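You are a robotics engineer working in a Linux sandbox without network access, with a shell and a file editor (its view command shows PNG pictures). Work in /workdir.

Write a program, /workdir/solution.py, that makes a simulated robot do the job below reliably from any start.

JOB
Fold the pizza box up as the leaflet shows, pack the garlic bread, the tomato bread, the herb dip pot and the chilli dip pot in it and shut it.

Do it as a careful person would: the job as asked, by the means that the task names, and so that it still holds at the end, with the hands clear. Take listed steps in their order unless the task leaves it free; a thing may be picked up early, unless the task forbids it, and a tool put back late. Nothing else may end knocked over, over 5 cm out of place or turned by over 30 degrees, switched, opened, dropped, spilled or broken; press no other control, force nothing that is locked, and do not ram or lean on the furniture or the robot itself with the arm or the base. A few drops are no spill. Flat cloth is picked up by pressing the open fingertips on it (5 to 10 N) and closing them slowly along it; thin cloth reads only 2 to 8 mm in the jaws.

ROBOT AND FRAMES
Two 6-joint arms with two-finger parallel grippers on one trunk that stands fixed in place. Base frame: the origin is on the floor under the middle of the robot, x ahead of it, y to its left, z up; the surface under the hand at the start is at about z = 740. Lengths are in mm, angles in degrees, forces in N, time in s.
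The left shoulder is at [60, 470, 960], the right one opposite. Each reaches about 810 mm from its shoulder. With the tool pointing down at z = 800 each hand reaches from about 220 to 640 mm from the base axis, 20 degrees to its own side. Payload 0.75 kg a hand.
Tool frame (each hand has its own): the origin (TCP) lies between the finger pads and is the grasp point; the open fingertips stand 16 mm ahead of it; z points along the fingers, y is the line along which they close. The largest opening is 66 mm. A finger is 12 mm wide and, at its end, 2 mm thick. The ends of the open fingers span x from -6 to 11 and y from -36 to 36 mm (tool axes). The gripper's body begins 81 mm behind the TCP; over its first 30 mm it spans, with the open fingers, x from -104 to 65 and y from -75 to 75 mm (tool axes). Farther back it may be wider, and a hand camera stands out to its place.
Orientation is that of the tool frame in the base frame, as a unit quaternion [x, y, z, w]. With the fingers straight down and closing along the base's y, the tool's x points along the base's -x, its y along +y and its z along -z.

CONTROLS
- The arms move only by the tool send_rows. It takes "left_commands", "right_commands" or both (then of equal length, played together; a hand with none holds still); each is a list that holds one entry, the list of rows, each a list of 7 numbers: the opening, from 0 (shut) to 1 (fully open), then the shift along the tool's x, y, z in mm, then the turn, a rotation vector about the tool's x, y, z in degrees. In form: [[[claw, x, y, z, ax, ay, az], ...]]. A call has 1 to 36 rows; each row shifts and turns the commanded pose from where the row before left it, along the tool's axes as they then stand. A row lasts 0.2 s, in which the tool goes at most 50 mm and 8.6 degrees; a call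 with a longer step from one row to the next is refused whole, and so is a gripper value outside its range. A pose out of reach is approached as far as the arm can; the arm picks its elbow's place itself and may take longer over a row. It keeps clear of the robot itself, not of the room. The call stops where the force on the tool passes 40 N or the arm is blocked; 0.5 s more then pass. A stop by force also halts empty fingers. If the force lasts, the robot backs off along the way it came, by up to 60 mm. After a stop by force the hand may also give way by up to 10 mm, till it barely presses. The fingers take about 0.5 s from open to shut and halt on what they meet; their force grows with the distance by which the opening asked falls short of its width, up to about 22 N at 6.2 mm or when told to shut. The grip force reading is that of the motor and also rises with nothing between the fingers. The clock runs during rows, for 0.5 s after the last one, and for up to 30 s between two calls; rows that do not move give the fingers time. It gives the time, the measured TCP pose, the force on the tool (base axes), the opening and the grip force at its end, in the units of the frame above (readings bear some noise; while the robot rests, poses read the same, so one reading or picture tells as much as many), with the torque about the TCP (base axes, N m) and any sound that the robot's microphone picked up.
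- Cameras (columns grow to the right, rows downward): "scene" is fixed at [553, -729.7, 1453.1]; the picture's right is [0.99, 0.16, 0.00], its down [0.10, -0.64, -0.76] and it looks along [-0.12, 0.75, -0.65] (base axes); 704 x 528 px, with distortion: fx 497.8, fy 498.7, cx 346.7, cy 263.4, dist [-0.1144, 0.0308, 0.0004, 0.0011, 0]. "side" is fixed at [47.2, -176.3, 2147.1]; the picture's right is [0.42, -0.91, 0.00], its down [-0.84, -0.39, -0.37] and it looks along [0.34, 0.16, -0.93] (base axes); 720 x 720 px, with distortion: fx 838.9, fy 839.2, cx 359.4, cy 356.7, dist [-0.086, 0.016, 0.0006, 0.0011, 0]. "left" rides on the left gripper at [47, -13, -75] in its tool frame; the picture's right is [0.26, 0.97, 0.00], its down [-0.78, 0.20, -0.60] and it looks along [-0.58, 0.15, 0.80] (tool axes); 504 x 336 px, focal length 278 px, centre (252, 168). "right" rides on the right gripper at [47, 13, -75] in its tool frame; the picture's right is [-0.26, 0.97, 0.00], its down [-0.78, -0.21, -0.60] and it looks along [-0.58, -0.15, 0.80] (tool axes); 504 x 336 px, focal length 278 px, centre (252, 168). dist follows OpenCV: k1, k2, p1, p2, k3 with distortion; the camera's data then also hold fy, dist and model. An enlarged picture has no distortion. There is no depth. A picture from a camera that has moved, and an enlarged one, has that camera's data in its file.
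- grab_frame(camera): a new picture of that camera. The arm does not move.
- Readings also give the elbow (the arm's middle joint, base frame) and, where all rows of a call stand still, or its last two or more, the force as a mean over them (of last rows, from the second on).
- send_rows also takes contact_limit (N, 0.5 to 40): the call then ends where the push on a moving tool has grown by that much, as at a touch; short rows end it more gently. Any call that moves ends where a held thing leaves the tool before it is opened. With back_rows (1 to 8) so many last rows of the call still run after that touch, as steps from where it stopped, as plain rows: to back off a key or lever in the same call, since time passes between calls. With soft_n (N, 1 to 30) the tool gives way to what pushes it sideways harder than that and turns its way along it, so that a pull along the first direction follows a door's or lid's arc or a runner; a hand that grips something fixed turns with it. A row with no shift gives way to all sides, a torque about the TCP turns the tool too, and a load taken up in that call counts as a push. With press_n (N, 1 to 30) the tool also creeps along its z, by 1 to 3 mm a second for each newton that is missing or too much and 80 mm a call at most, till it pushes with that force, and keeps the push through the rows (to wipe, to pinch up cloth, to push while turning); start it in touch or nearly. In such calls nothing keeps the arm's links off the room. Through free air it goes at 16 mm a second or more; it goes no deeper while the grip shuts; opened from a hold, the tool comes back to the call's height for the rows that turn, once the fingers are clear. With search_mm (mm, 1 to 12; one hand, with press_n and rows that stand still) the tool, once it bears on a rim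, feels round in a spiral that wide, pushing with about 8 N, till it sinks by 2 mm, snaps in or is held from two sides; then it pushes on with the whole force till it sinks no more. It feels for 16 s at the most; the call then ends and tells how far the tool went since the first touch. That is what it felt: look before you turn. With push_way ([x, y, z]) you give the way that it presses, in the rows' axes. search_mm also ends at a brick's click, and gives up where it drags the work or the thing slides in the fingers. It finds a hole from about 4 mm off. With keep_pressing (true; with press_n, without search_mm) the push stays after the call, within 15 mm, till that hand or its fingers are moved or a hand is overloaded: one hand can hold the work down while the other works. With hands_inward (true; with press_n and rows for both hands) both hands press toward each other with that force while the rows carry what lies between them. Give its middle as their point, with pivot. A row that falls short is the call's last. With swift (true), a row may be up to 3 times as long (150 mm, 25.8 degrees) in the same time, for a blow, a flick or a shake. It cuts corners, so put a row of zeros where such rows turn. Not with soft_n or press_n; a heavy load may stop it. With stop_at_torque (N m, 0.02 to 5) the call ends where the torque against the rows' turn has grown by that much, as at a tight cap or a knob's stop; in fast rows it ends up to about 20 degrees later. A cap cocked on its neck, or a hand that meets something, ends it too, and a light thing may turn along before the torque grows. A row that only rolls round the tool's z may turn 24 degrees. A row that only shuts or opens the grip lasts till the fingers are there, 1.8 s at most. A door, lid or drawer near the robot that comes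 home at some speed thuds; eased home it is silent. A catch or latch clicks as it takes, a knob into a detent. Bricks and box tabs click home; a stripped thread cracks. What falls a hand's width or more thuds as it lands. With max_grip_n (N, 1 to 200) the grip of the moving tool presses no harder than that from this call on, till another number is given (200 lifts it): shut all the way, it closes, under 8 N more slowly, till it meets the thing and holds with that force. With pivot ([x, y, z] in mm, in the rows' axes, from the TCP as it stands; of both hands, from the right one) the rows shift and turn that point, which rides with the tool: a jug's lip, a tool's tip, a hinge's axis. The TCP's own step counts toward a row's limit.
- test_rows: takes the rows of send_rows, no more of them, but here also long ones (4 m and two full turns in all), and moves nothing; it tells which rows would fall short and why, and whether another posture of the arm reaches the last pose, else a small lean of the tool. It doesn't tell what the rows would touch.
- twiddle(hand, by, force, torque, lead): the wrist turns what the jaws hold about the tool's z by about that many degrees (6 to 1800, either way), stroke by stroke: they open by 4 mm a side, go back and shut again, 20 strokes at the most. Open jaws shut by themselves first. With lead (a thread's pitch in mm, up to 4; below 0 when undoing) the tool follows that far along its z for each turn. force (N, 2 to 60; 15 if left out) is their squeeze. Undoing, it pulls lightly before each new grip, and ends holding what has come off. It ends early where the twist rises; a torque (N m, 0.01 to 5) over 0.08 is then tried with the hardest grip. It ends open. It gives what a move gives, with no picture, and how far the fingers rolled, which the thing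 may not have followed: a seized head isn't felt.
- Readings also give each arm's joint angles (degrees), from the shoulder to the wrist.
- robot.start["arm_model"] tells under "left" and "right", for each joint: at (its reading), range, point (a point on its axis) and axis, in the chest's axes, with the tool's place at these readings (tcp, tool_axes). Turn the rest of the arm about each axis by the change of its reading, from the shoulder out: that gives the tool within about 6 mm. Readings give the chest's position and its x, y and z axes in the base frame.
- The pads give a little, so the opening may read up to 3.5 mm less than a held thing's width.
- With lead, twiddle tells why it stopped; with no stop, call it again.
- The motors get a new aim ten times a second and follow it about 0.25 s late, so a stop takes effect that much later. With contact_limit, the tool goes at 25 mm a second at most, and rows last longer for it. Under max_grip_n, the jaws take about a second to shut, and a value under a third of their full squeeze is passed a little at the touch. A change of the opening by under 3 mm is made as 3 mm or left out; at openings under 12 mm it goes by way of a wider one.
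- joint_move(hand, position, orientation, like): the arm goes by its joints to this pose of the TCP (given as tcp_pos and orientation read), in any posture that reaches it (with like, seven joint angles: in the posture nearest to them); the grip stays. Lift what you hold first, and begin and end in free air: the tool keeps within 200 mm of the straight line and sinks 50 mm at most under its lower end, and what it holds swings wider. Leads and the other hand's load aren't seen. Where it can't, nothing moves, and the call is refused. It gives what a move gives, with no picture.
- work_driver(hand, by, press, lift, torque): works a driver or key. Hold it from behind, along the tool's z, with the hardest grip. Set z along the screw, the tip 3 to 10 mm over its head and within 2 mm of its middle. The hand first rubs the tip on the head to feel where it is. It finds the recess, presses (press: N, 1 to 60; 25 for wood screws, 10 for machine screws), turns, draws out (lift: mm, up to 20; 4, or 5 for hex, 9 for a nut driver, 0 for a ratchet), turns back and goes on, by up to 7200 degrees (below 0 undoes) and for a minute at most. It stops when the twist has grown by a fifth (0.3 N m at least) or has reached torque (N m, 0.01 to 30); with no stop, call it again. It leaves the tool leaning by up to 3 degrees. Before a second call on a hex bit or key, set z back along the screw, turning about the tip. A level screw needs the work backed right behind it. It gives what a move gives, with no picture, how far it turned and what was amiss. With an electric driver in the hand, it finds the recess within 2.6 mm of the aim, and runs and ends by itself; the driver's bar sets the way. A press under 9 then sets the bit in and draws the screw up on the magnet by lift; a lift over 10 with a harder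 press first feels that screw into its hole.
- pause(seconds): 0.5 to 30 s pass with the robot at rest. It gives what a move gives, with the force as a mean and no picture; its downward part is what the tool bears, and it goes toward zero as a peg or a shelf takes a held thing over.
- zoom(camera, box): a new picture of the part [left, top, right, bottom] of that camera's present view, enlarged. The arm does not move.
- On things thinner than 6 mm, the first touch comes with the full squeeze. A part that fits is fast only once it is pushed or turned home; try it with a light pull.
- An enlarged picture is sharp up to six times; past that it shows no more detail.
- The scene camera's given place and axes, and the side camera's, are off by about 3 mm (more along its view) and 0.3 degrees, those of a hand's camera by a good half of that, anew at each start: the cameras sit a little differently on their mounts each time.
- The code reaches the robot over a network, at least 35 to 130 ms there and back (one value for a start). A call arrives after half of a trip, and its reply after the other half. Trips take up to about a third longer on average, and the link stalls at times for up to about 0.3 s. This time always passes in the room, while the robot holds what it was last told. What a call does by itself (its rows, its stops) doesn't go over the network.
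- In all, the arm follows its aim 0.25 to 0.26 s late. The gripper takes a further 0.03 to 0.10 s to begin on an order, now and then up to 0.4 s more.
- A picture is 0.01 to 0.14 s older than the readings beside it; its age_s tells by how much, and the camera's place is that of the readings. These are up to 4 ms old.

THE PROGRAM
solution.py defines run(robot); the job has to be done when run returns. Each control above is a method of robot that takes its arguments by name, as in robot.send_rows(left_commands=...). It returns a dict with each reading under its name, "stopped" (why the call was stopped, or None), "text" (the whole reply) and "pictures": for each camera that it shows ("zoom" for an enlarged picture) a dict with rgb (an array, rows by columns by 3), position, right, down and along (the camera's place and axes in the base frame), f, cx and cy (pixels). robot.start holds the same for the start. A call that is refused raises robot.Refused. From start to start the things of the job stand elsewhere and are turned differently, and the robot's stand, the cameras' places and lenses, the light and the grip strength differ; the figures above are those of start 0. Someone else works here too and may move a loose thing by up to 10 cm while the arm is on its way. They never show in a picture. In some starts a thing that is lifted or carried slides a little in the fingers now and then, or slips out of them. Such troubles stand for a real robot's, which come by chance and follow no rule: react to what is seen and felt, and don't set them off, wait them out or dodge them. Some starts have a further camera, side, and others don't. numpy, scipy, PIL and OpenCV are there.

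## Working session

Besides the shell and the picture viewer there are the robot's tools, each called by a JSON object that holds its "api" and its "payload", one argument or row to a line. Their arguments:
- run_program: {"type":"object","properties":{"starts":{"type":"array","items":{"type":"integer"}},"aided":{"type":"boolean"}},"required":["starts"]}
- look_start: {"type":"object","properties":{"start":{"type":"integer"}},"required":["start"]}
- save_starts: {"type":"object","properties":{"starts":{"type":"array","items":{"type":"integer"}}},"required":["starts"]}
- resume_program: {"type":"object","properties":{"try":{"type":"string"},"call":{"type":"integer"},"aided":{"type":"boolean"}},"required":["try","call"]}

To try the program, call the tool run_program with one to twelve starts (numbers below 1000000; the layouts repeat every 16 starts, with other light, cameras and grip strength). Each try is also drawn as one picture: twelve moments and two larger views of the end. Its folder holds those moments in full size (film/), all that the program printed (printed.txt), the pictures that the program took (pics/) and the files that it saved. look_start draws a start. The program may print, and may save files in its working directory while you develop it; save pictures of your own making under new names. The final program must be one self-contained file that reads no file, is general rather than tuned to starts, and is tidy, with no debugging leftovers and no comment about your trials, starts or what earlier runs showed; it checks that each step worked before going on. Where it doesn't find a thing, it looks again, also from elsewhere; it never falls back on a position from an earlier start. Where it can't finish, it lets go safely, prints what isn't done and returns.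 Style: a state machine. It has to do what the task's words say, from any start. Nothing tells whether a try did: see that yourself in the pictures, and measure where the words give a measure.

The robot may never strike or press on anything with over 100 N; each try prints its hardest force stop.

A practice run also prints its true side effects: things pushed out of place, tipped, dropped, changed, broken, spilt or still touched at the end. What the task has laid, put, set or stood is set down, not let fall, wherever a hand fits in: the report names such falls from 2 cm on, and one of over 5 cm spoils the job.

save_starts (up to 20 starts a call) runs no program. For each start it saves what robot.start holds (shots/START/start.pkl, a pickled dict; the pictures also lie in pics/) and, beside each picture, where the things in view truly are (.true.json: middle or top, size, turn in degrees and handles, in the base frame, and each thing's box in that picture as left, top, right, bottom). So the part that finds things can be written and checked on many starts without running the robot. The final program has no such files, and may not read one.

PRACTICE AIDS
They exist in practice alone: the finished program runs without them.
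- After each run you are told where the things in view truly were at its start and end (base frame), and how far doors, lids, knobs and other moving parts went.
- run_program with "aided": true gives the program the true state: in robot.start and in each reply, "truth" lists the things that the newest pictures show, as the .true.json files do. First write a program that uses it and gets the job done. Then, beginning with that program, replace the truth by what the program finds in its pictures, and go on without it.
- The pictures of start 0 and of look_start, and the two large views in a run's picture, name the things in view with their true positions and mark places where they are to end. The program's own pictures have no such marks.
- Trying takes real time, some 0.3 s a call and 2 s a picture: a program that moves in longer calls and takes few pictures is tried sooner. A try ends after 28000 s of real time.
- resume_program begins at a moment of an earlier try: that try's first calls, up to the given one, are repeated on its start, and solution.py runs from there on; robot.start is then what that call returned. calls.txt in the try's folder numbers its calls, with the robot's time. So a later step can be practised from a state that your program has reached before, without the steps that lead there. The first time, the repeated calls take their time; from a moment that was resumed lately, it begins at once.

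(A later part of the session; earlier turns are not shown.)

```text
truly, at the end (base frame, mm): pizza box middle [421.0, 142.0, 741.0], turned -178.0 degrees; pizza box inside top [422.0, 141.0, 743.0], turned -178.0 degrees; tomato bread middle [380.0, 177.0, 753.0], turned 2.0 degrees; herb dip pot middle [457.0, 88.0, 754.0], turned -138.0 degrees; chilli dip pot middle [389.0, 85.0, 754.0], turned -18.0 degrees; pump barrel middle [355.0, -492.0, 794.0], turned -90.0 degrees; pump barrel middle [355.0, -382.0, 794.0], turned -90.0 degrees; pump plunger middle [355.0, -438.0, 811.0], turned -90.0 degrees; pump plunger middle [355.0, -548.0, 811.0], turned -90.0 degrees; pizza box wall top middle [418.0, 236.0, 790.0], turned to 84.3 degrees (shut 90.0, open 0.0); pizza box right front ear middle [356.0, 234.0, 766.0], turned to 89.6 degrees (shut 90.0, open 0.0); sauce jar middle [520.0, -545.0, 780.0], turned -93.0 degrees; pump lid middle [511.0, -416.0, 768.0], turned -86.0 degrees; pizza box front wall middle [418.0, 239.0, 766.0], turned to 89.4 degrees (shut 90.0, open 0.0); pizza box inner wall middle [418.0, 232.0, 767.0], turned to 94.8 degrees (shut 90.0, open 0.0); pizza box lid flap middle [419.0, 228.0, 767.0], turned to 87.7 degrees (shut 90.0, open 0.0)
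truly, parts that move: pizza box inner wall turns from 90 (shut) to 0 (open) degrees: 0 at the start, -2.8 to 104.9 on the way, 94.8 at the end; pizza box wall top turns from 90 (shut) to 0 (open) degrees: -0 at the start, -0.1 to 96.3 on the way, 84.3 at the end; pizza box front wall turns from 90 (shut) to 0 (open) degrees: -0 at the start, -0.1 to 90.5 on the way, 89.4 at the end; pizza box left front ear turns from 90 (shut) to 0 (open) degrees: -0 at the start, -24.9 to 152.9 on the way, 89.6 at the end; pizza box right front ear turns from 90 (shut) to 0 (open) degrees: -0 at the start, -42.3 to 153.2 on the way, 89.6 at the end; pizza box right lid wing turns from 90 (shut) to 0 (open) degrees: 0 at the start, 0 to 170.8 on the way, 90.8 at the end; pizza box right back ear turns from 90 (shut) to 0 (open) degrees: 0 at the start, -42.3 to 154.5 on the way, 89.8 at the end; pizza box lid turns from 90 (shut) to 0 (open) degrees: 0 at the start, -10.1 to 92.2 on the way, 92.2 at the end
While locking the inner wall: the box does not look as expected
While locking the inner wall: the inner wall has not gone in
The box is folded, packed and shut.

start 194: the program ran to its end; ended at 1712 s after 784 calls; force stops 0; side effects: none; picture: runs/128_start194/film.png
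truly, at the start (base frame, mm): pizza box middle [411.0, 154.0, 741.0], turned 159.0 degrees; garlic bread middle [466.0, 466.0, 750.0], turned -105.0 degrees; pizza box inside top [410.0, 153.0, 743.0], turned 159.0 degrees; tomato bread middle [671.0, 419.0, 750.0], turned -102.0 degrees; herb dip pot middle [401.0, -296.0, 751.0], turned -76.0 degrees; chilli dip pot middle [588.0, -284.0, 751.0], turned -108.0 degrees; pizza box lid middle [328.0, -67.0, 741.0], turned to 0.0 degrees (shut 90.0, open 0.0); pizza box right lid wing middle [228.0, -33.0, 741.0], turned to 0.0 degrees (shut 90.0, open 0.0); pizza box lid flap middle [289.0, -171.0, 741.0], turned to 0.0 degrees (shut 90.0, open 0.0); pizza box right front ear middle [346.0, 309.0, 741.0], turned to -0.0 degrees (shut 90.0, open 0.0); pizza box right side middle [303.0, 195.0, 741.0], turned to 0.0 degrees (shut 90.0, open 0.0); pizza box back wall middle [369.0, 41.0, 741.0], turned to -0.0 degrees (shut 90.0, open 0.0); pizza box right back ear middle [261.0, 82.0, 741.0], turned to 0.0 degrees (shut 90.0, open 0.0); pizza box left lid wing middle [426.0, -107.0, 741.0], turned to 0.0 degrees (shut 90.0, open 0.0); pizza box front wall middle [453.0, 267.0, 741.0], turned to -0.0 degrees (shut 90.0, open 0.0); pizza box wall top middle [463.0, 293.0, 741.0], turned to 0.0 degrees (shut 90.0, open 0.0)
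truly, at the end (base frame, mm): pizza box middle [423.0, 120.0, 741.0], turned -180.0 degrees; garlic bread middle [455.0, 143.0, 753.0], turned 180.0 degrees; pizza box inside top [423.0, 118.0, 743.0], turned -180.0 degrees; tomato bread middle [386.0, 146.0, 753.0], turned 2.0 degrees; herb dip pot middle [454.0, 69.0, 754.0], turned -164.0 degrees; chilli dip pot middle [384.0, 64.0, 754.0], turned -107.0 degrees; pump barrel middle [355.0, -492.0, 794.0], turned -90.0 degrees; pump plunger middle [355.0, -438.0, 811.0], turned -90.0 degrees; pump barrel middle [355.0, -382.0, 794.0], turned -90.0 degrees; pump plunger middle [355.0, -548.0, 811.0], turned -90.0 degrees; pizza box wall top middle [423.0, 213.0, 790.0], turned to 84.1 degrees (shut 90.0, open 0.0); sauce jar middle [520.0, -545.0, 780.0], turned -93.0 degrees; pizza box right front ear middle [360.0, 213.0, 766.0], turned to 89.6 degrees (shut 90.0, open 0.0); pump lid middle [511.0, -416.0, 768.0], turned -86.0 degrees; pizza box front wall middle [423.0, 217.0, 766.0], turned to 89.4 degrees (shut 90.0, open 0.0); pizza box inner wall middle [423.0, 209.0, 767.0], turned to 95.0 degrees (shut 90.0, open 0.0)
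truly, parts that move: pizza box lid turns from 90 (shut) to 0 (open) degrees: 0 at the start, -14.1 to 93.2 on the way, 93.2 at the end; pizza box right lid wing turns from 90 (shut) to 0 (open) degrees: 0 at the start, 0 to 169.3 on the way, 88.5 at the end; pizza box lid flap turns from 90 (shut) to 0 (open) degrees: 0 at the start, -25.8 to 128.3 on the way, 86.5 at the end; pizza box right front ear turns from 90 (shut) to 0 (open) degrees: -0 at the start, -34.7 to 151.8 on the way, 89.6 at the end; pizza box right side turns from 90 (shut) to 0 (open) degrees: 0 at the start, 0 to 148.3 on the way, 89.5 at the end; pizza box back wall turns from 90 (shut) to 0 (open) degrees: -0 at the start, -1.6 to 90.6 on the way, 87.6 at the end; pizza box right back ear turns from 90 (shut) to 0 (open) degrees: 0 at the start, -34.6 to 156.9 on the way, 90.6 at the end; pizza box left lid wing turns from 90 (shut) to 0 (open) degrees: 0 at the start, 0 to 172 on the way, 101.9 at the end
While locking the inner wall: the box does not look as expected
The box is folded, packed and shut.

start 195: the program ran to its end; ended at 1834 s after 859 calls; force stops 2, the hardest at 43 N; side effects: none; picture: runs/128_start195/film.png
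truly, at the start (base frame, mm): pizza box middle [485.0, 182.0, 741.0], turned -176.0 degrees; garlic bread middle [350.0, 481.0, 750.0], turned -114.0 degrees; pizza box inside top [486.0, 181.0, 743.0], turned -176.0 degrees; tomato bread middle [637.0, 473.0, 750.0], turned -93.0 degrees; herb dip pot middle [395.0, -296.0, 751.0], turned -83.0 degrees; chilli dip pot middle [642.0, -185.0, 751.0], turned -112.0 degrees; pizza box right front ear middle [362.0, 296.0, 741.0], turned to -0.0 degrees (shut 90.0, open 0.0); pizza box right lid wing middle [396.0, -64.0, 741.0], turned to 0.0 degrees (shut 90.0, open 0.0); pizza box wall top middle [475.0, 330.0, 741.0], turned to -0.0 degrees (shut 90.0, open 0.0); pizza box inner wall middle [473.0, 357.0, 741.0], turned to 0.0 degrees (shut 90.0, open 0.0); pizza box front wall middle [477.0, 303.0, 741.0], turned to -0.0 degrees (shut 90.0, open 0.0); pizza box right back ear middle [378.0, 54.0, 741.0], turned to 0.0 degrees (shut 90.0, open 0.0); pizza box right side middle [370.0, 174.0, 741.0], turned to 0.0 degrees (shut 90.0, open 0.0); pizza box lid middle [502.0, -54.0, 741.0], turned to 0.0 degrees (shut 90.0, open 0.0); pizza box lid flap middle [509.0, -164.0, 741.0], turned to 0.0 degrees (shut 90.0, open 0.0); pizza box back wall middle [494.0, 62.0, 741.0], turned to -0.0 degrees (shut 90.0, open 0.0)
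truly, at the end (base frame, mm): pizza box middle [378.0, 188.0, 741.0], turned 179.0 degrees; garlic bread middle [414.0, 212.0, 753.0], turned 179.0 degrees; pizza box inside top [378.0, 187.0, 743.0], turned 179.0 degrees; tomato bread middle [345.0, 218.0, 753.0], turned 0.0 degrees; herb dip pot middle [409.0, 135.0, 754.0], turned -53.0 degrees; chilli dip pot middle [342.0, 134.0, 754.0], turned -52.0 degrees; pump barrel middle [405.0, -382.0, 794.0], turned -90.0 degrees; pump plunger middle [405.0, -438.0, 811.0], turned -90.0 degrees; pump barrel middle [405.0, -492.0, 794.0], turned -90.0 degrees; pump plunger middle [405.0, -548.0, 811.0], turned -90.0 degrees; pizza box wall top middle [380.0, 282.0, 790.0], turned to 82.8 degrees (shut 90.0, open 0.0); pizza box right front ear middle [317.0, 283.0, 766.0], turned to 89.6 degrees (shut 90.0, open 0.0); pizza box front wall middle [380.0, 285.0, 766.0], turned to 89.4 degrees (shut 90.0, open 0.0); pizza box inner wall middle [380.0, 278.0, 767.0], turned to 96.3 degrees (shut 90.0, open 0.0); pizza box lid flap middle [379.0, 274.0, 764.0], turned to 86.7 degrees (shut 90.0, open 0.0); pizza box left front ear middle [442.0, 280.0, 766.0], turned to 89.6 degrees (shut 90.0, open 0.0)
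truly, parts that move: pizza box right front ear turns from 90 (shut) to 0 (open) degrees: -0 at the start, -45.9 to 149.9 on the way, 89.6 at the end; pizza box right lid wing turns from 90 (shut) to 0 (open) degrees: 0 at the start, 0 to 169.6 on the way, 94.4 at the end; pizza box wall top turns from 90 (shut) to 0 (open) degrees: -0 at the start, -0.1 to 97.4 on the way, 82.8 at the end; pizza box inner wall turns from 90 (shut) to 0 (open) degrees: 0 at the start, -2.7 to 105.2 on the way, 96.3 at the end; pizza box front wall turns from 90 (shut) to 0 (open) degrees: -0 at the start, -0.2 to 90.5 on the way, 89.4 at the end; pizza box right back ear turns from 90 (shut) to 0 (open) degrees: 0 at the start, -45.8 to 152.5 on the way, 89.5 at the end; pizza box right side turns from 90 (shut) to 0 (open) degrees: 0 at the start, 0 to 151.1 on the way, 89.5 at the end; pizza box lid turns from 90 (shut) to 0 (open) degrees: 0 at the start, -10 to 93.3 on the way, 93.3 at the end
The box is folded, packed and shut.

start 196: the program ran to its end; ended at 1642 s after 740 calls; force stops 0; side effects: none; picture: runs/128_start196/film.png
truly, at the start (base frame, mm): pizza box middle [422.0, 91.0, 741.0], turned 175.0 degrees; garlic bread middle [334.0, 348.0, 750.0], turned -77.0 degrees; pizza box inside top [422.0, 89.0, 743.0], turned 175.0 degrees; tomato bread middle [469.0, 378.0, 750.0], turned -99.0 degrees; herb dip pot middle [525.0, -312.0, 751.0], turned -84.0 degrees; chilli dip pot middle [648.0, -255.0, 751.0], turned -120.0 degrees; pizza box right front ear middle [317.0, 223.0, 741.0], turned to -0.0 degrees (shut 90.0, open 0.0); pizza box front wall middle [432.0, 211.0, 741.0], turned to -0.0 degrees (shut 90.0, open 0.0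); pizza box wall top middle [435.0, 238.0, 741.0], turned to -0.0 degrees (shut 90.0, open 0.0); pizza box inner wall middle [437.0, 265.0, 741.0], turned to 0.0 degrees (shut 90.0, open 0.0); pizza box right side middle [307.0, 101.0, 741.0], turned to 0.0 degrees (shut 90.0, open 0.0); pizza box right back ear middle [297.0, -19.0, 741.0], turned to 0.0 degrees (shut 90.0, open 0.0); pizza box right lid wing middle [296.0, -139.0, 741.0], turned to 0.0 degrees (shut 90.0, open 0.0); pizza box left front ear middle [548.0, 203.0, 741.0], turned to -0.0 degrees (shut 90.0, open 0.0); pizza box back wall middle [412.0, -30.0, 741.0], turned to -0.0 degrees (shut 90.0, open 0.0); pizza box left side middle [537.0, 81.0, 741.0], turned to 0.0 degrees (shut 90.0, open 0.0)
truly, at the end (base frame, mm): pizza box middle [380.0, 206.0, 741.0], turned -179.0 degrees; garlic bread middle [416.0, 232.0, 753.0], turned -180.0 degrees; pizza box inside top [380.0, 204.0, 743.0], turned -179.0 degrees; tomato bread middle [345.0, 235.0, 753.0], turned 1.0 degrees; herb dip pot middle [417.0, 154.0, 754.0], turned -53.0 degrees; chilli dip pot middle [346.0, 153.0, 754.0], turned -60.0 degrees; pump barrel middle [405.0, -382.0, 794.0], turned -90.0 degrees; pump barrel middle [405.0, -492.0, 794.0], turned -90.0 degrees; pump plunger middle [405.0, -438.0, 811.0], turned -90.0 degrees; pump plunger middle [405.0, -548.0, 811.0], turned -90.0 degrees; pizza box wall top middle [378.0, 299.0, 790.0], turned to 85.2 degrees (shut 90.0, open 0.0); pizza box right front ear middle [316.0, 298.0, 766.0], turned to 89.6 degrees (shut 90.0, open 0.0); pizza box front wall middle [378.0, 303.0, 766.0], turned to 89.4 degrees (shut 90.0, open 0.0); pizza box inner wall middle [378.0, 296.0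, 766.0], turned to 93.9 degrees (shut 90.0, open 0.0); pizza box lid flap middle [379.0, 291.0, 764.0], turned to 86.4 degrees (shut 90.0, open 0.0); pizza box left front ear middle [441.0, 300.0, 766.0], turned to 89.6 degrees (shut 90.0, open 0.0)
truly, parts that move: pizza box right front ear turns from 90 (shut) to 0 (open) degrees: -0 at the start, -28.8 to 155 on the way, 89.6 at the end; pizza box front wall turns from 90 (shut) to 0 (open) degrees: -0 at the start, -0.2 to 90.6 on the way, 89.4 at the end; pizza box wall top turns from 90 (shut) to 0 (open) degrees: -0 at the start, -0.1 to 97.2 on the way, 85.2 at the end; pizza box inner wall turns from 90 (shut) to 0 (open) degrees: 0 at the start, -3.9 to 106.6 on the way, 93.9 at the end; pizza box right side turns from 90 (shut) to 0 (open) degrees: 0 at the start, 0 to 147 on the way, 89.5 at the end; pizza box right back ear turns from 90 (shut) to 0 (open) degrees: 0 at the start, -28.7 to 153.7 on the way, 90 at the end; pizza box right lid wing turns from 90 (shut) to 0 (open) degrees: 0 at the start, 0 to 166.4 on the way, 94.2 at the end; pizza box left front ear turns from 90 (shut) to 0 (open) degrees: -0 at the start, -22.9 to 153.8 on the way, 89.6 at the end
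While folding wings and flap: the left hand has missed the front wall
The box is folded, packed and shut.

start 197: the program ran to its end; ended at 1290 s after 523 calls; force stops 0; side effects: none; picture: runs/128_start197/film.png
truly, at the start (base frame, mm): pizza box middle [481.0, 116.0, 741.0], turned -179.0 degrees; garlic bread middle [457.0, 434.0, 750.0], turned -86.0 degrees; pizza box inside top [481.0, 114.0, 743.0], turned -179.0 degrees; tomato bread middle [592.0, 399.0, 750.0], turned -94.0 degrees; herb dip pot middle [540.0, -309.0, 751.0], turned -72.0 degrees; chilli dip pot middle [693.0, -250.0, 751.0], turned -72.0 degrees; pizza box right front ear middle [363.0, 236.0, 741.0], turned to -0.0 degrees (shut 90.0, open 0.0); pizza box right back ear middle [368.0, -7.0, 741.0], turned to 0.0 degrees (shut 90.0, open 0.0); pizza box right side middle [365.0, 114.0, 741.0], turned to 0.0 degrees (shut 90.0, open 0.0); pizza box front wall middle [479.0, 237.0, 741.0], turned to -0.0 degrees (shut 90.0, open 0.0); pizza box right lid wing middle [380.0, -126.0, 741.0], turned to 0.0 degrees (shut 90.0, open 0.0); pizza box wall top middle [478.0, 264.0, 741.0], turned to -0.0 degrees (shut 90.0, open 0.0); pizza box inner wall middle [478.0, 291.0, 741.0], turned to 0.0 degrees (shut 90.0, open 0.0); pizza box back wall middle [483.0, -5.0, 741.0], turned to -0.0 degrees (shut 90.0, open 0.0); pizza box lid middle [486.0, -120.0, 741.0], turned to 0.0 degrees (shut 90.0, open 0.0); pizza box left front ear middle [594.0, 240.0, 741.0], turned to -0.0 degrees (shut 90.0, open 0.0)
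truly, at the end (base frame, mm): pizza box middle [400.0, 149.0, 742.0], turned -178.0 degrees; garlic bread middle [457.0, 434.0, 750.0], turned -86.0 degrees; pizza box inside top [400.0, 147.0, 743.0], turned -178.0 degrees; tomato bread middle [592.0, 399.0, 750.0], turned -94.0 degrees; herb dip pot middle [540.0, -309.0, 751.0], turned -72.0 degrees; chilli dip pot middle [693.0, -250.0, 751.0], turned -72.0 degrees; pump barrel middle [455.0, -492.0, 794.0], turned -90.0 degrees; pump plunger middle [455.0, -438.0, 811.0], turned -90.0 degrees; pump barrel middle [455.0, -382.0, 794.0], turned -90.0 degrees; pump plunger middle [455.0, -548.0, 811.0], turned -90.0 degrees; pizza box right front ear middle [291.0, 265.0, 765.0], turned to -25.6 degrees (shut 90.0, open 0.0); pizza box inner wall middle [393.0, 324.0, 741.0], turned to 0.0 degrees (shut 90.0, open 0.0); pizza box wall top middle [394.0, 297.0, 742.0], turned to -0.0 degrees (shut 90.0, open 0.0); pizza box front wall middle [395.0, 270.0, 742.0], turned to -0.0 degrees (shut 90.0, open 0.0); pizza box left front ear middle [510.0, 276.0, 742.0], turned to 0.3 degrees (shut 90.0, open 0.0); pizza box lid flap middle [413.0, -198.0, 742.0], turned to 0.0 degrees (shut 90.0, open 0.0)
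truly, parts that move: pizza box right front ear turns from 90 (shut) to 0 (open) degrees: -0 at the start, -48.6 to -0 on the way, -25.6 at the end; pizza box right back ear turns from 90 (shut) to 0 (open) degrees: 0 at the start, -45.7 to 0.3 on the way, -23.9 at the end; pizza box right side turns from 90 (shut) to 0 (open) degrees: 0 at the start, 0 to 151.7 on the way, 89.1 at the end; pizza box front wall turns from 90 (shut) to 0 (open) degrees: -0 at the start, -0.1 to 0.4 on the way, -0 at the end; pizza box right lid wing turns from 90 (shut) to 0 (open) degrees: 0 at the start, 0 to 0.3 on the way, 0.2 at the end; pizza box wall top turns from 90 (shut) to 0 (open) degrees: -0 at the start, -0 to 0.1 on the way, -0 at the end; pizza box inner wall turns from 90 (shut) to 0 (open) degrees: 0 at the start, 0 to 0.1 on the way, 0 at the end; pizza box back wall turns from 90 (shut) to 0 (open) degrees: -0 at the start, -0.6 to 0.9 on the way, -0 at the end
While raising the side walls: the box does not look as expected
While raising the side walls: the box does not look as expected
While raising the side walls: the box does not look as expected
While raising the side walls: the box does not look as expected
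While raising the side walls: the box does not look as expected
While raising the side walls: the box does not look as expected
While raising the side walls: the box does not look as expected
While raising the side walls: the box does not look as expected
While raising the side walls: the box does not look as expected
While raising the side walls: the box does not look as expected
While raising the side walls: the box does not look as expected
While raising the side walls: the box does not look as expected
While raising the side walls: the box does not look as expected
While raising the side walls: the box does not look as expected
While raising the side walls: the box does not look as expected
Not done: raising the side walls, folding the ears in, raising the front wall, locking the inner wall, raising back wall and lid, folding wings and flap, lifting the lid off the table, packing, bringi

start 198: the program ran to its end; ended at 1627 s after 738 calls; force stops 0; side effects: none; picture: runs/128_start198/film.png
truly, at the start (base frame, mm): pizza box middle [474.0, 84.0, 741.0], turned 155.0 degrees; garlic bread middle [414.0, 384.0, 750.0], turned -88.0 degrees; pizza box inside top [474.0, 83.0, 743.0], turned 155.0 degrees; tomato bread middle [621.0, 368.0, 750.0], turned -78.0 degrees; herb dip pot middle [651.0, -157.0, 751.0], turned -111.0 degrees; chilli dip pot middle [659.0, -254.0, 751.0], turned -135.0 degrees; pump plunger middle [455.0, -548.0, 811.0], turned -90.0 degrees; drip tray middle [410.0, -735.0, 749.0], turned -88.0 degrees; pump barrel middle [455.0, -492.0, 794.0], turned -90.0 degrees; pizza box right front ear middle [420.0, 244.0, 741.0], turned to -0.0 degrees (shut 90.0, open 0.0); pizza box right side middle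 [369.0, 133.0, 741.0], turned to 0.0 degrees (shut 90.0, open 0.0); pump plunger middle [455.0, -438.0, 811.0], turned -90.0 degrees; pizza box front wall middle [525.0, 194.0, 741.0], turned to -0.0 degrees (shut 90.0, open 0.0); pizza box wall top middle [536.0, 219.0, 741.0], turned to -0.0 degrees (shut 90.0, open 0.0); pizza box inner wall middle [547.0, 244.0, 741.0], turned to 0.0 degrees (shut 90.0, open 0.0); pizza box right back ear middle [319.0, 24.0, 741.0], turned to 0.0 degrees (shut 90.0, open 0.0)
truly, at the end (base frame, mm): pizza box middle [419.0, 184.0, 741.0], turned -178.0 degrees; garlic bread middle [452.0, 211.0, 753.0], turned -178.0 degrees; pizza box inside top [420.0, 182.0, 743.0], turned -178.0 degrees; tomato bread middle [379.0, 215.0, 753.0], turned 4.0 degrees; herb dip pot middle [459.0, 131.0, 754.0], turned -49.0 degrees; chilli dip pot middle [388.0, 128.0, 754.0], turned -73.0 degrees; pump barrel middle [455.0, -492.0, 794.0], turned -90.0 degrees; pump plunger middle [455.0, -438.0, 811.0], turned -90.0 degrees; pump barrel middle [455.0, -383.0, 794.0], turned -90.0 degrees; pump plunger middle [455.0, -548.0, 811.0], turned -90.0 degrees; pizza box wall top middle [416.0, 278.0, 790.0], turned to 86.6 degrees (shut 90.0, open 0.0); pizza box right front ear middle [353.0, 275.0, 766.0], turned to 89.6 degrees (shut 90.0, open 0.0); pizza box front wall middle [416.0, 281.0, 766.0], turned to 89.4 degrees (shut 90.0, open 0.0); pizza box inner wall middle [416.0, 274.0, 766.0], turned to 92.5 degrees (shut 90.0, open 0.0); pizza box lid flap middle [416.0, 270.0, 763.0], turned to 86.8 degrees (shut 90.0, open 0.0); pizza box left front ear middle [478.0, 280.0, 766.0], turned to 89.6 degrees (shut 90.0, open 0.0)
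truly, parts that move: pizza box right front ear turns from 90 (shut) to 0 (open) degrees: -0 at the start, -42.1 to 152 on the way, 89.6 at the end; pizza box right side turns from 90 (shut) to 0 (open) degrees: 0 at the start, 0 to 150.1 on the way, 89.5 at the end; pizza box front wall turns from 90 (shut) to 0 (open) degrees: -0 at the start, -0.2 to 90.5 on the way, 89.4 at the end; pizza box wall top turns from 90 (shut) to 0 (open) degrees: -0 at the start, -0.1 to 97.3 on the way, 86.6 at the end; pizza box inner wall turns from 90 (shut) to 0 (open) degrees: 0 at the start, -3.5 to 111.2 on the way, 92.5 at the end; pizza box right back ear turns from 90 (shut) to 0 (open) degrees: 0 at the start, -42 to 152.6 on the way, 89.5 at the end; pizza box lid flap turns from 90 (shut) to 0 (open) degrees: 0 at the start, -25.8 to 125.9 on the way, 86.8 at the end; pizza box lid turns from 90 (shut) to 0 (open) degrees: 0 at the start, -12.5 to 93.2 on the way, 93.2 at the end
The box is folded, packed and shut.

start 199: the program ran to its end; ended at 1947 s after 889 calls; force stops 2, the hardest at 40 N; side effects: none; picture: runs/128_start199/film.png
truly, at the start (base frame, mm): pizza box middle [488.0, 145.0, 741.0], turned 171.0 degrees; garlic bread middle [342.0, 406.0, 750.0], turned -54.0 degrees; pizza box inside top [488.0, 144.0, 743.0], turned 171.0 degrees; tomato bread middle [632.0, 476.0, 750.0], turned -93.0 degrees; herb dip pot middle [453.0, -300.0, 751.0], turned -60.0 degrees; chilli dip pot middle [591.0, -276.0, 751.0], turned -118.0 degrees; pizza box right front ear middle [394.0, 285.0, 741.0], turned to -0.0 degrees (shut 90.0, open 0.0); pizza box wall top middle [512.0, 292.0, 741.0], turned to -0.0 degrees (shut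 90.0, open 0.0); pizza box front wall middle [508.0, 265.0, 741.0], turned to -0.0 degrees (shut 90.0, open 0.0); pizza box inner wall middle [517.0, 318.0, 741.0], turned to 0.0 degrees (shut 90.0, open 0.0); pizza box right side middle [374.0, 164.0, 741.0], turned to 0.0 degrees (shut 90.0, open 0.0); pizza box left front ear middle [622.0, 248.0, 741.0], turned to -0.0 degrees (shut 90.0, open 0.0); pizza box left side middle [603.0, 127.0, 741.0], turned to 0.0 degrees (shut 90.0, open 0.0); pizza box right lid wing middle [345.0, -74.0, 741.0], turned to 0.0 degrees (shut 90.0, open 0.0); pizza box right back ear middle [355.0, 45.0, 741.0], turned to 0.0 degrees (shut 90.0, open 0.0); pizza box back wall middle [469.0, 26.0, 741.0], turned to -0.0 degrees (shut 90.0, open 0.0)
truly, at the end (base frame, mm): pizza box middle [411.0, 177.0, 741.0], turned -179.0 degrees; garlic bread middle [446.0, 203.0, 753.0], turned -179.0 degrees; pizza box inside top [411.0, 176.0, 743.0], turned -179.0 degrees; tomato bread middle [375.0, 207.0, 753.0], turned 2.0 degrees; herb dip pot middle [446.0, 126.0, 754.0], turned -118.0 degrees; chilli dip pot middle [374.0, 120.0, 754.0], turned -86.0 degrees; pump barrel middle [355.0, -492.0, 794.0], turned -90.0 degrees; pump plunger middle [355.0, -438.0, 811.0], turned -90.0 degrees; pump barrel middle [355.0, -382.0, 794.0], turned -90.0 degrees; pump plunger middle [355.0, -548.0, 811.0], turned -90.0 degrees; pizza box wall top middle [409.0, 271.0, 790.0], turned to 84.4 degrees (shut 90.0, open 0.0); pizza box right front ear middle [347.0, 269.0, 766.0], turned to 89.6 degrees (shut 90.0, open 0.0); pizza box front wall middle [409.0, 274.0, 766.0], turned to 89.4 degrees (shut 90.0, open 0.0); pizza box inner wall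 middle [410.0, 267.0, 767.0], turned to 94.7 degrees (shut 90.0, open 0.0); pizza box lid flap middle [410.0, 263.0, 763.0], turned to 85.9 degrees (shut 90.0, open 0.0); sauce jar middle [520.0, -545.0, 780.0], turned -93.0 degrees
truly, parts that move: pizza box right front ear turns from 90 (shut) to 0 (open) degrees: -0 at the start, -39.2 to 151.8 on the way, 89.6 at the end; pizza box wall top turns from 90 (shut) to 0 (open) degrees: -0 at the start, -0 to 97.3 on the way, 84.4 at the end; pizza box front wall turns from 90 (shut) to 0 (open) degrees: -0 at the start, -0.2 to 90.5 on the way, 89.4 at the end; pizza box inner wall turns from 90 (shut) to 0 (open) degrees: 0 at the start, -2.4 to 106.9 on the way, 94.7 at the end; pizza box right side turns from 90 (shut) to 0 (open) degrees: 0 at the start, 0 to 149.4 on the way, 89.5 at the end; pizza box left front ear turns from 90 (shut) to 0 (open) degrees: -0 at the start, -24.9 to 152.1 on the way, 89.6 at the end; pizza box left side turns from 90 (shut) to 0 (open) degrees: 0 at the start, 0 to 145.2 on the way, 89.8 at the end; pizza box right lid wing turns from 90 (shut) to 0 (open) degrees: 0 at the start, 0 to 169.8 on the way, 87.8 at the end
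While locking the inner wall: the box does not look as expected
While raising back wall and lid: stopped in row 6 (left hand): the force on the tool passed its limit at 40 N (the readings are from after the stop); the commanded pose is now the measured one
The box is folded, packed and shut.
```

```bash
cd /workdir && ls runs/128_start197 | head -20 && grep -n '^==' runs/128_start197/log.txt | head -40 && head -120 runs/128_start197/log.txt | cut -c1-220
```

```text
calls.txt
film
film.png
log.txt
look_0046.pkl
look_0062.pkl
look_0068.pkl
look_0073.pkl
look_0083.pkl
look_0087.pkl
look_0097.pkl
look_0099.pkl
look_0109.pkl
look_0113.pkl
look_0121.pkl
look_0123.pkl
look_0131.pkl
look_0135.pkl
look_0145.pkl
look_0147.pkl
1:== survey @0 t=0 real=0
6:== find_things @46 t=88 real=70
8:== raise_walls @60 t=116 real=159
15:== raise_walls @83 t=193 real=213
19:== raise_walls @97 t=228 real=236
24:== raise_walls @109 t=258 real=253
28:== raise_walls @121 t=293 real=278
32:== raise_walls @131 t=326 real=304
37:== raise_walls @145 t=362 real=322
41:== raise_walls @156 t=387 real=340
46:== raise_walls @175 t=434 real=366
50:== raise_walls @187 t=469 real=390
55:== raise_walls @201 t=506 real=409
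59:== raise_walls @214 t=530 real=427
64:== raise_walls @226 t=560 real=442
68:== raise_walls @240 t=587 real=465
73:== raise_walls @259 t=634 real=496
77:== raise_walls @271 t=670 real=529
82:== raise_walls @285 t=707 real=552
86:== raise_walls @299 t=733 real=572
91:== raise_walls @318 t=780 real=596
99:== raise_walls @345 t=842 real=633
103:== raise_walls @357 t=877 real=657
108:== raise_walls @371 t=914 real=674
112:== raise_walls @383 t=939 real=691
117:== raise_walls @402 t=986 real=718
121:== raise_walls @414 t=1022 real=744
126:== raise_walls @428 t=1058 real=761
130:== raise_walls @440 t=1084 real=777
135:== raise_walls @459 t=1131 real=803
139:== raise_walls @471 t=1167 real=834
144:== raise_walls @485 t=1203 real=853
148:== raise_walls @497 t=1229 real=871
153:== raise_walls @509 t=1258 real=885
== survey @0 t=0 real=0
survey [481.  120.5   1.3] 0.9669117647058824 263 None
left calib [1.  0.8 0.8 2.2 1.6 1.4 1.6 1.5] [-0.7  0.3 -0.1  4.2  0.7  3.1  0.4 -0.7 -1.3  1.1 -0.3 -0.6 -0.1 -0.9 -0.  -0.  -0.6  0.7 -0.1 -0.1  0. ] [-0.2 -1.  -1.2]
right calib [0.8 0.8 0.4 0.7 1.1 0.5 0.6 0.3] [ 0.5  0.1 -0.  -1.5  1.6  1.2  5.8  6.7 -0.2  1.  -0.3 -0.3 -0.1  0.2 -0.4 -0.1  0.3  1.4  0.  -0.1  0. ] [-2.2 -1.2  0.1]
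  look 46 l 0.97/207 [479.9 120.4   1.3] err  
== find_things @46 t=88 real=70
edge 315.0 garl 454,440,2 s0.59; toma 589,404,-5 s0.68; herb 541,-303,0 s0.91; chil 694,-243,0 s0.76;
== raise_walls @60 t=116 real=159
slide [479.9 120.4   1.3] to [414. 125.   0.]
  look 62 l 0.96/48 [480.2 119.5   1. ] err  
  look 68 l 0.95/153 [420.3 131.9   3.8] err  
  look 73 l 0.88/30 [421.6 130.9   3.7] err  
   w 58.7 50.2 50.2
  look 83 l 0.93/136 [421.6 133.6   3.7] err  nW 34
== raise_walls @83 t=193 real=213
  look 87 l 0.71/30 [422.  131.2   3.9] err  
   w 2.0
  look 97 l 0.91/152 [425.2 131.7   3.5] err  nW 37
== raise_walls @97 t=228 real=236
  look 99 l 0.58/14 [424.7 129.9   3.4] err  
While raising the side walls: the box does not look as expected
   at look < hover < prepare < bend < raise_walls
  look 109 * 0.97/612 [426.1 132.3   3.6] err  
== raise_walls @109 t=258 real=253
  look 113 l 0.64/14 [425.9 132.4   4.6] err  
   miss [-1.5  0.1  3.9] F [-6.6  3.3 20.2]
  look 121 l 0.88/149 [426.2 132.5   3.5] err  nW 44 nFE -28 nBE -11
== raise_walls @121 t=293 real=278
  look 123 l 0.72/18 [425.6 130.4   3.3] err  
   miss [0.9 2.4 1.8] F [-3.6  0.5 17. ]
  look 131 l 0.86/145 [426.1 132.5   3.5] err  nW 37 nFE -15 nBE -10
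== raise_walls @131 t=326 real=304
  look 135 l 0.50/16 [425.4 130.    3.3] err  
While raising the side walls: the box does not look as expected
   at look < hover < prepare < bend < raise_walls
  look 145 * 0.87/525 [426.7 132.9   3.5] err  
== raise_walls @145 t=362 real=322
  look 147 l 0.50/16 [425.4 130.2   3.4] err  
   w 2.0
  look 156 l 0.89/169 [422.2 138.    3.4] err  nW 46
== raise_walls @156 t=387 real=340
  look 161 l 0.53/18 [421.9 136.    3.2] err  
While raising the side walls: the box does not look as expected
   at look < hover < prepare < press_over < raise_walls
  look 175 * 0.91/534 [421.2 137.7   3.5] err  
== raise_walls @175 t=434 real=366
  look 179 l 0.51/19 [419.8 136.5   3.2] err  
   miss [1.3 1.2 1.3] F [-4.8  0.8 14.3]
  look 187 l 0.88/142 [421.1 138.1   3.4] err  nW 29 nFE -15 nBE -13
== raise_walls @187 t=469 real=390
  look 191 l 0.45/15 [420.1 136.8   3.3] err  
While raising the side walls: the box does not look as expected
   at look < hover < prepare < bend < raise_walls
  look 201 * 0.88/525 [421.7 138.6   3.5] err  
== raise_walls @201 t=506 real=409
  look 203 l 0.44/15 [420.6 136.9   3.5] err  
   w 1.7
  look 214 l 0.89/166 [417.7 140.9   3.1] err  nW 41
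== raise_walls @214 t=530 real=427
  look 216 l 0.44/16 [418.2 139.2   3.5] err  
While raising the side walls: the box does not look as expected
   at look < hover < prepare < bend < raise_walls
  look 226 * 0.89/533 [418.2 141.4   3.2] err  
== raise_walls @226 t=560 real=442
  look 228 l 0.42/13 [418.5 138.9   3.5] err  
   w 2.0
  look 240 l 0.87/153 [412.6 146.2   3.3] err  nW 51
== raise_walls @240 t=587 real=465
  look 245 l 0.40/14 [413.8 145.6   3.5] err  
While raising the side walls: the box does not look as expected
   at look < hover < prepare < press_over < raise_walls
  look 259 * 0.87/525 [410.8 146.1   3.5] err  
== raise_walls @259 t=634 real=496
  look 263 l 0.49/18 [411.  145.2   3.4] err  
   miss [0.5 2.1 1.4] F [-7.6  4.4 11.8]
  look 271 l 0.86/132 [410.9 145.6   3.2] err  nW 34 nFE -12 nBE -12
== raise_walls @271 t=670 real=529
  look 275 l 0.43/15 [410.2 144.4   3.1] err  
While raising the side walls: the box does not look as expected
   at look < hover < prepare < bend < raise_walls
  look 285 * 0.87/512 [411.3 146.4   3.3] err  
== raise_walls @285 t=707 real=552
  look 287 l 0.43/16 [410.5 144.3   3.2] err  
   w 1.7
  look 299 l 0.87/152 [405.9 150.    3.4] err  nW 47
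== raise_walls @299 t=733 real=572
  look 304 l 0.52/17 [406.3 149.3   3.4] err  
While raising the side walls: the box does not look as expected
   at look < hover < prepare < press_over < raise_walls
  look 318 * 0.93/523 [403.7 149.3   3.4] err  
== raise_walls @318 t=780 real=596
slide [403.7 149.3   3.4] to [414. 125.   0.]
  look 320 l 0.85/50 [403.4 147.8   3.4] err  
  look 326 l 0.89/167 [418.2 127.7   1.8] err  
  look 331 l 0.58/19 [419.  127.2   1.8] err  
While raising the side walls: the box does not look as expected
   at look < hover < prepare < press_over < raise_walls
  look 345 * 0.93/535 [417.  128.    1.8] err  
== raise_walls @345 t=842 real=633
  look 349 l 0.73/22 [416.4 127.1   1.6] err  
   miss [0.9 0.7 1.3] F [-5.   1.8 14.4]
  look 357 l 0.85/134 [417.3 128.8   1.7] err  nW 37 nFE -15 nBE -10
== raise_walls @357 t=877 real=657
  look 361 l 0.47/16 [416.4 127.3   1.5] err  
While raising the side walls: the box does not look as expected
   at look < hover < prepare < bend < raise_walls
  look 371 * 0.89/522 [418.3 129.4   1.7] err  
== raise_walls @371 t=914 real=674
  look 373 l 0.45/15 [417.9 127.9   2. ] err  
   w 2.0
  look 383 l 0.89/158 [413.5 133.9   1.9] err  nW 51
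== raise_walls @383 t=939 real=691
  look 388 l 0.47/17 [413.6 132.9   1.8] err  
While raising the side walls: the box does not look as expected
   at look < hover < prepare < press_over < raise_walls
  look 402 * 0.92/523 [411.7 134.6   2. ] err  
== raise_walls @402 t=986 real=718
  look 406 l 0.47/18 [411.2 134.7   1.6] err  
   miss [ 0.9 -0.2  0.3] F [-9.   4.4 14.9]
  look 414 l 0.86/128 [412.4 135.6   1.7] err  nW 38 nFE -12 nBE -10
```

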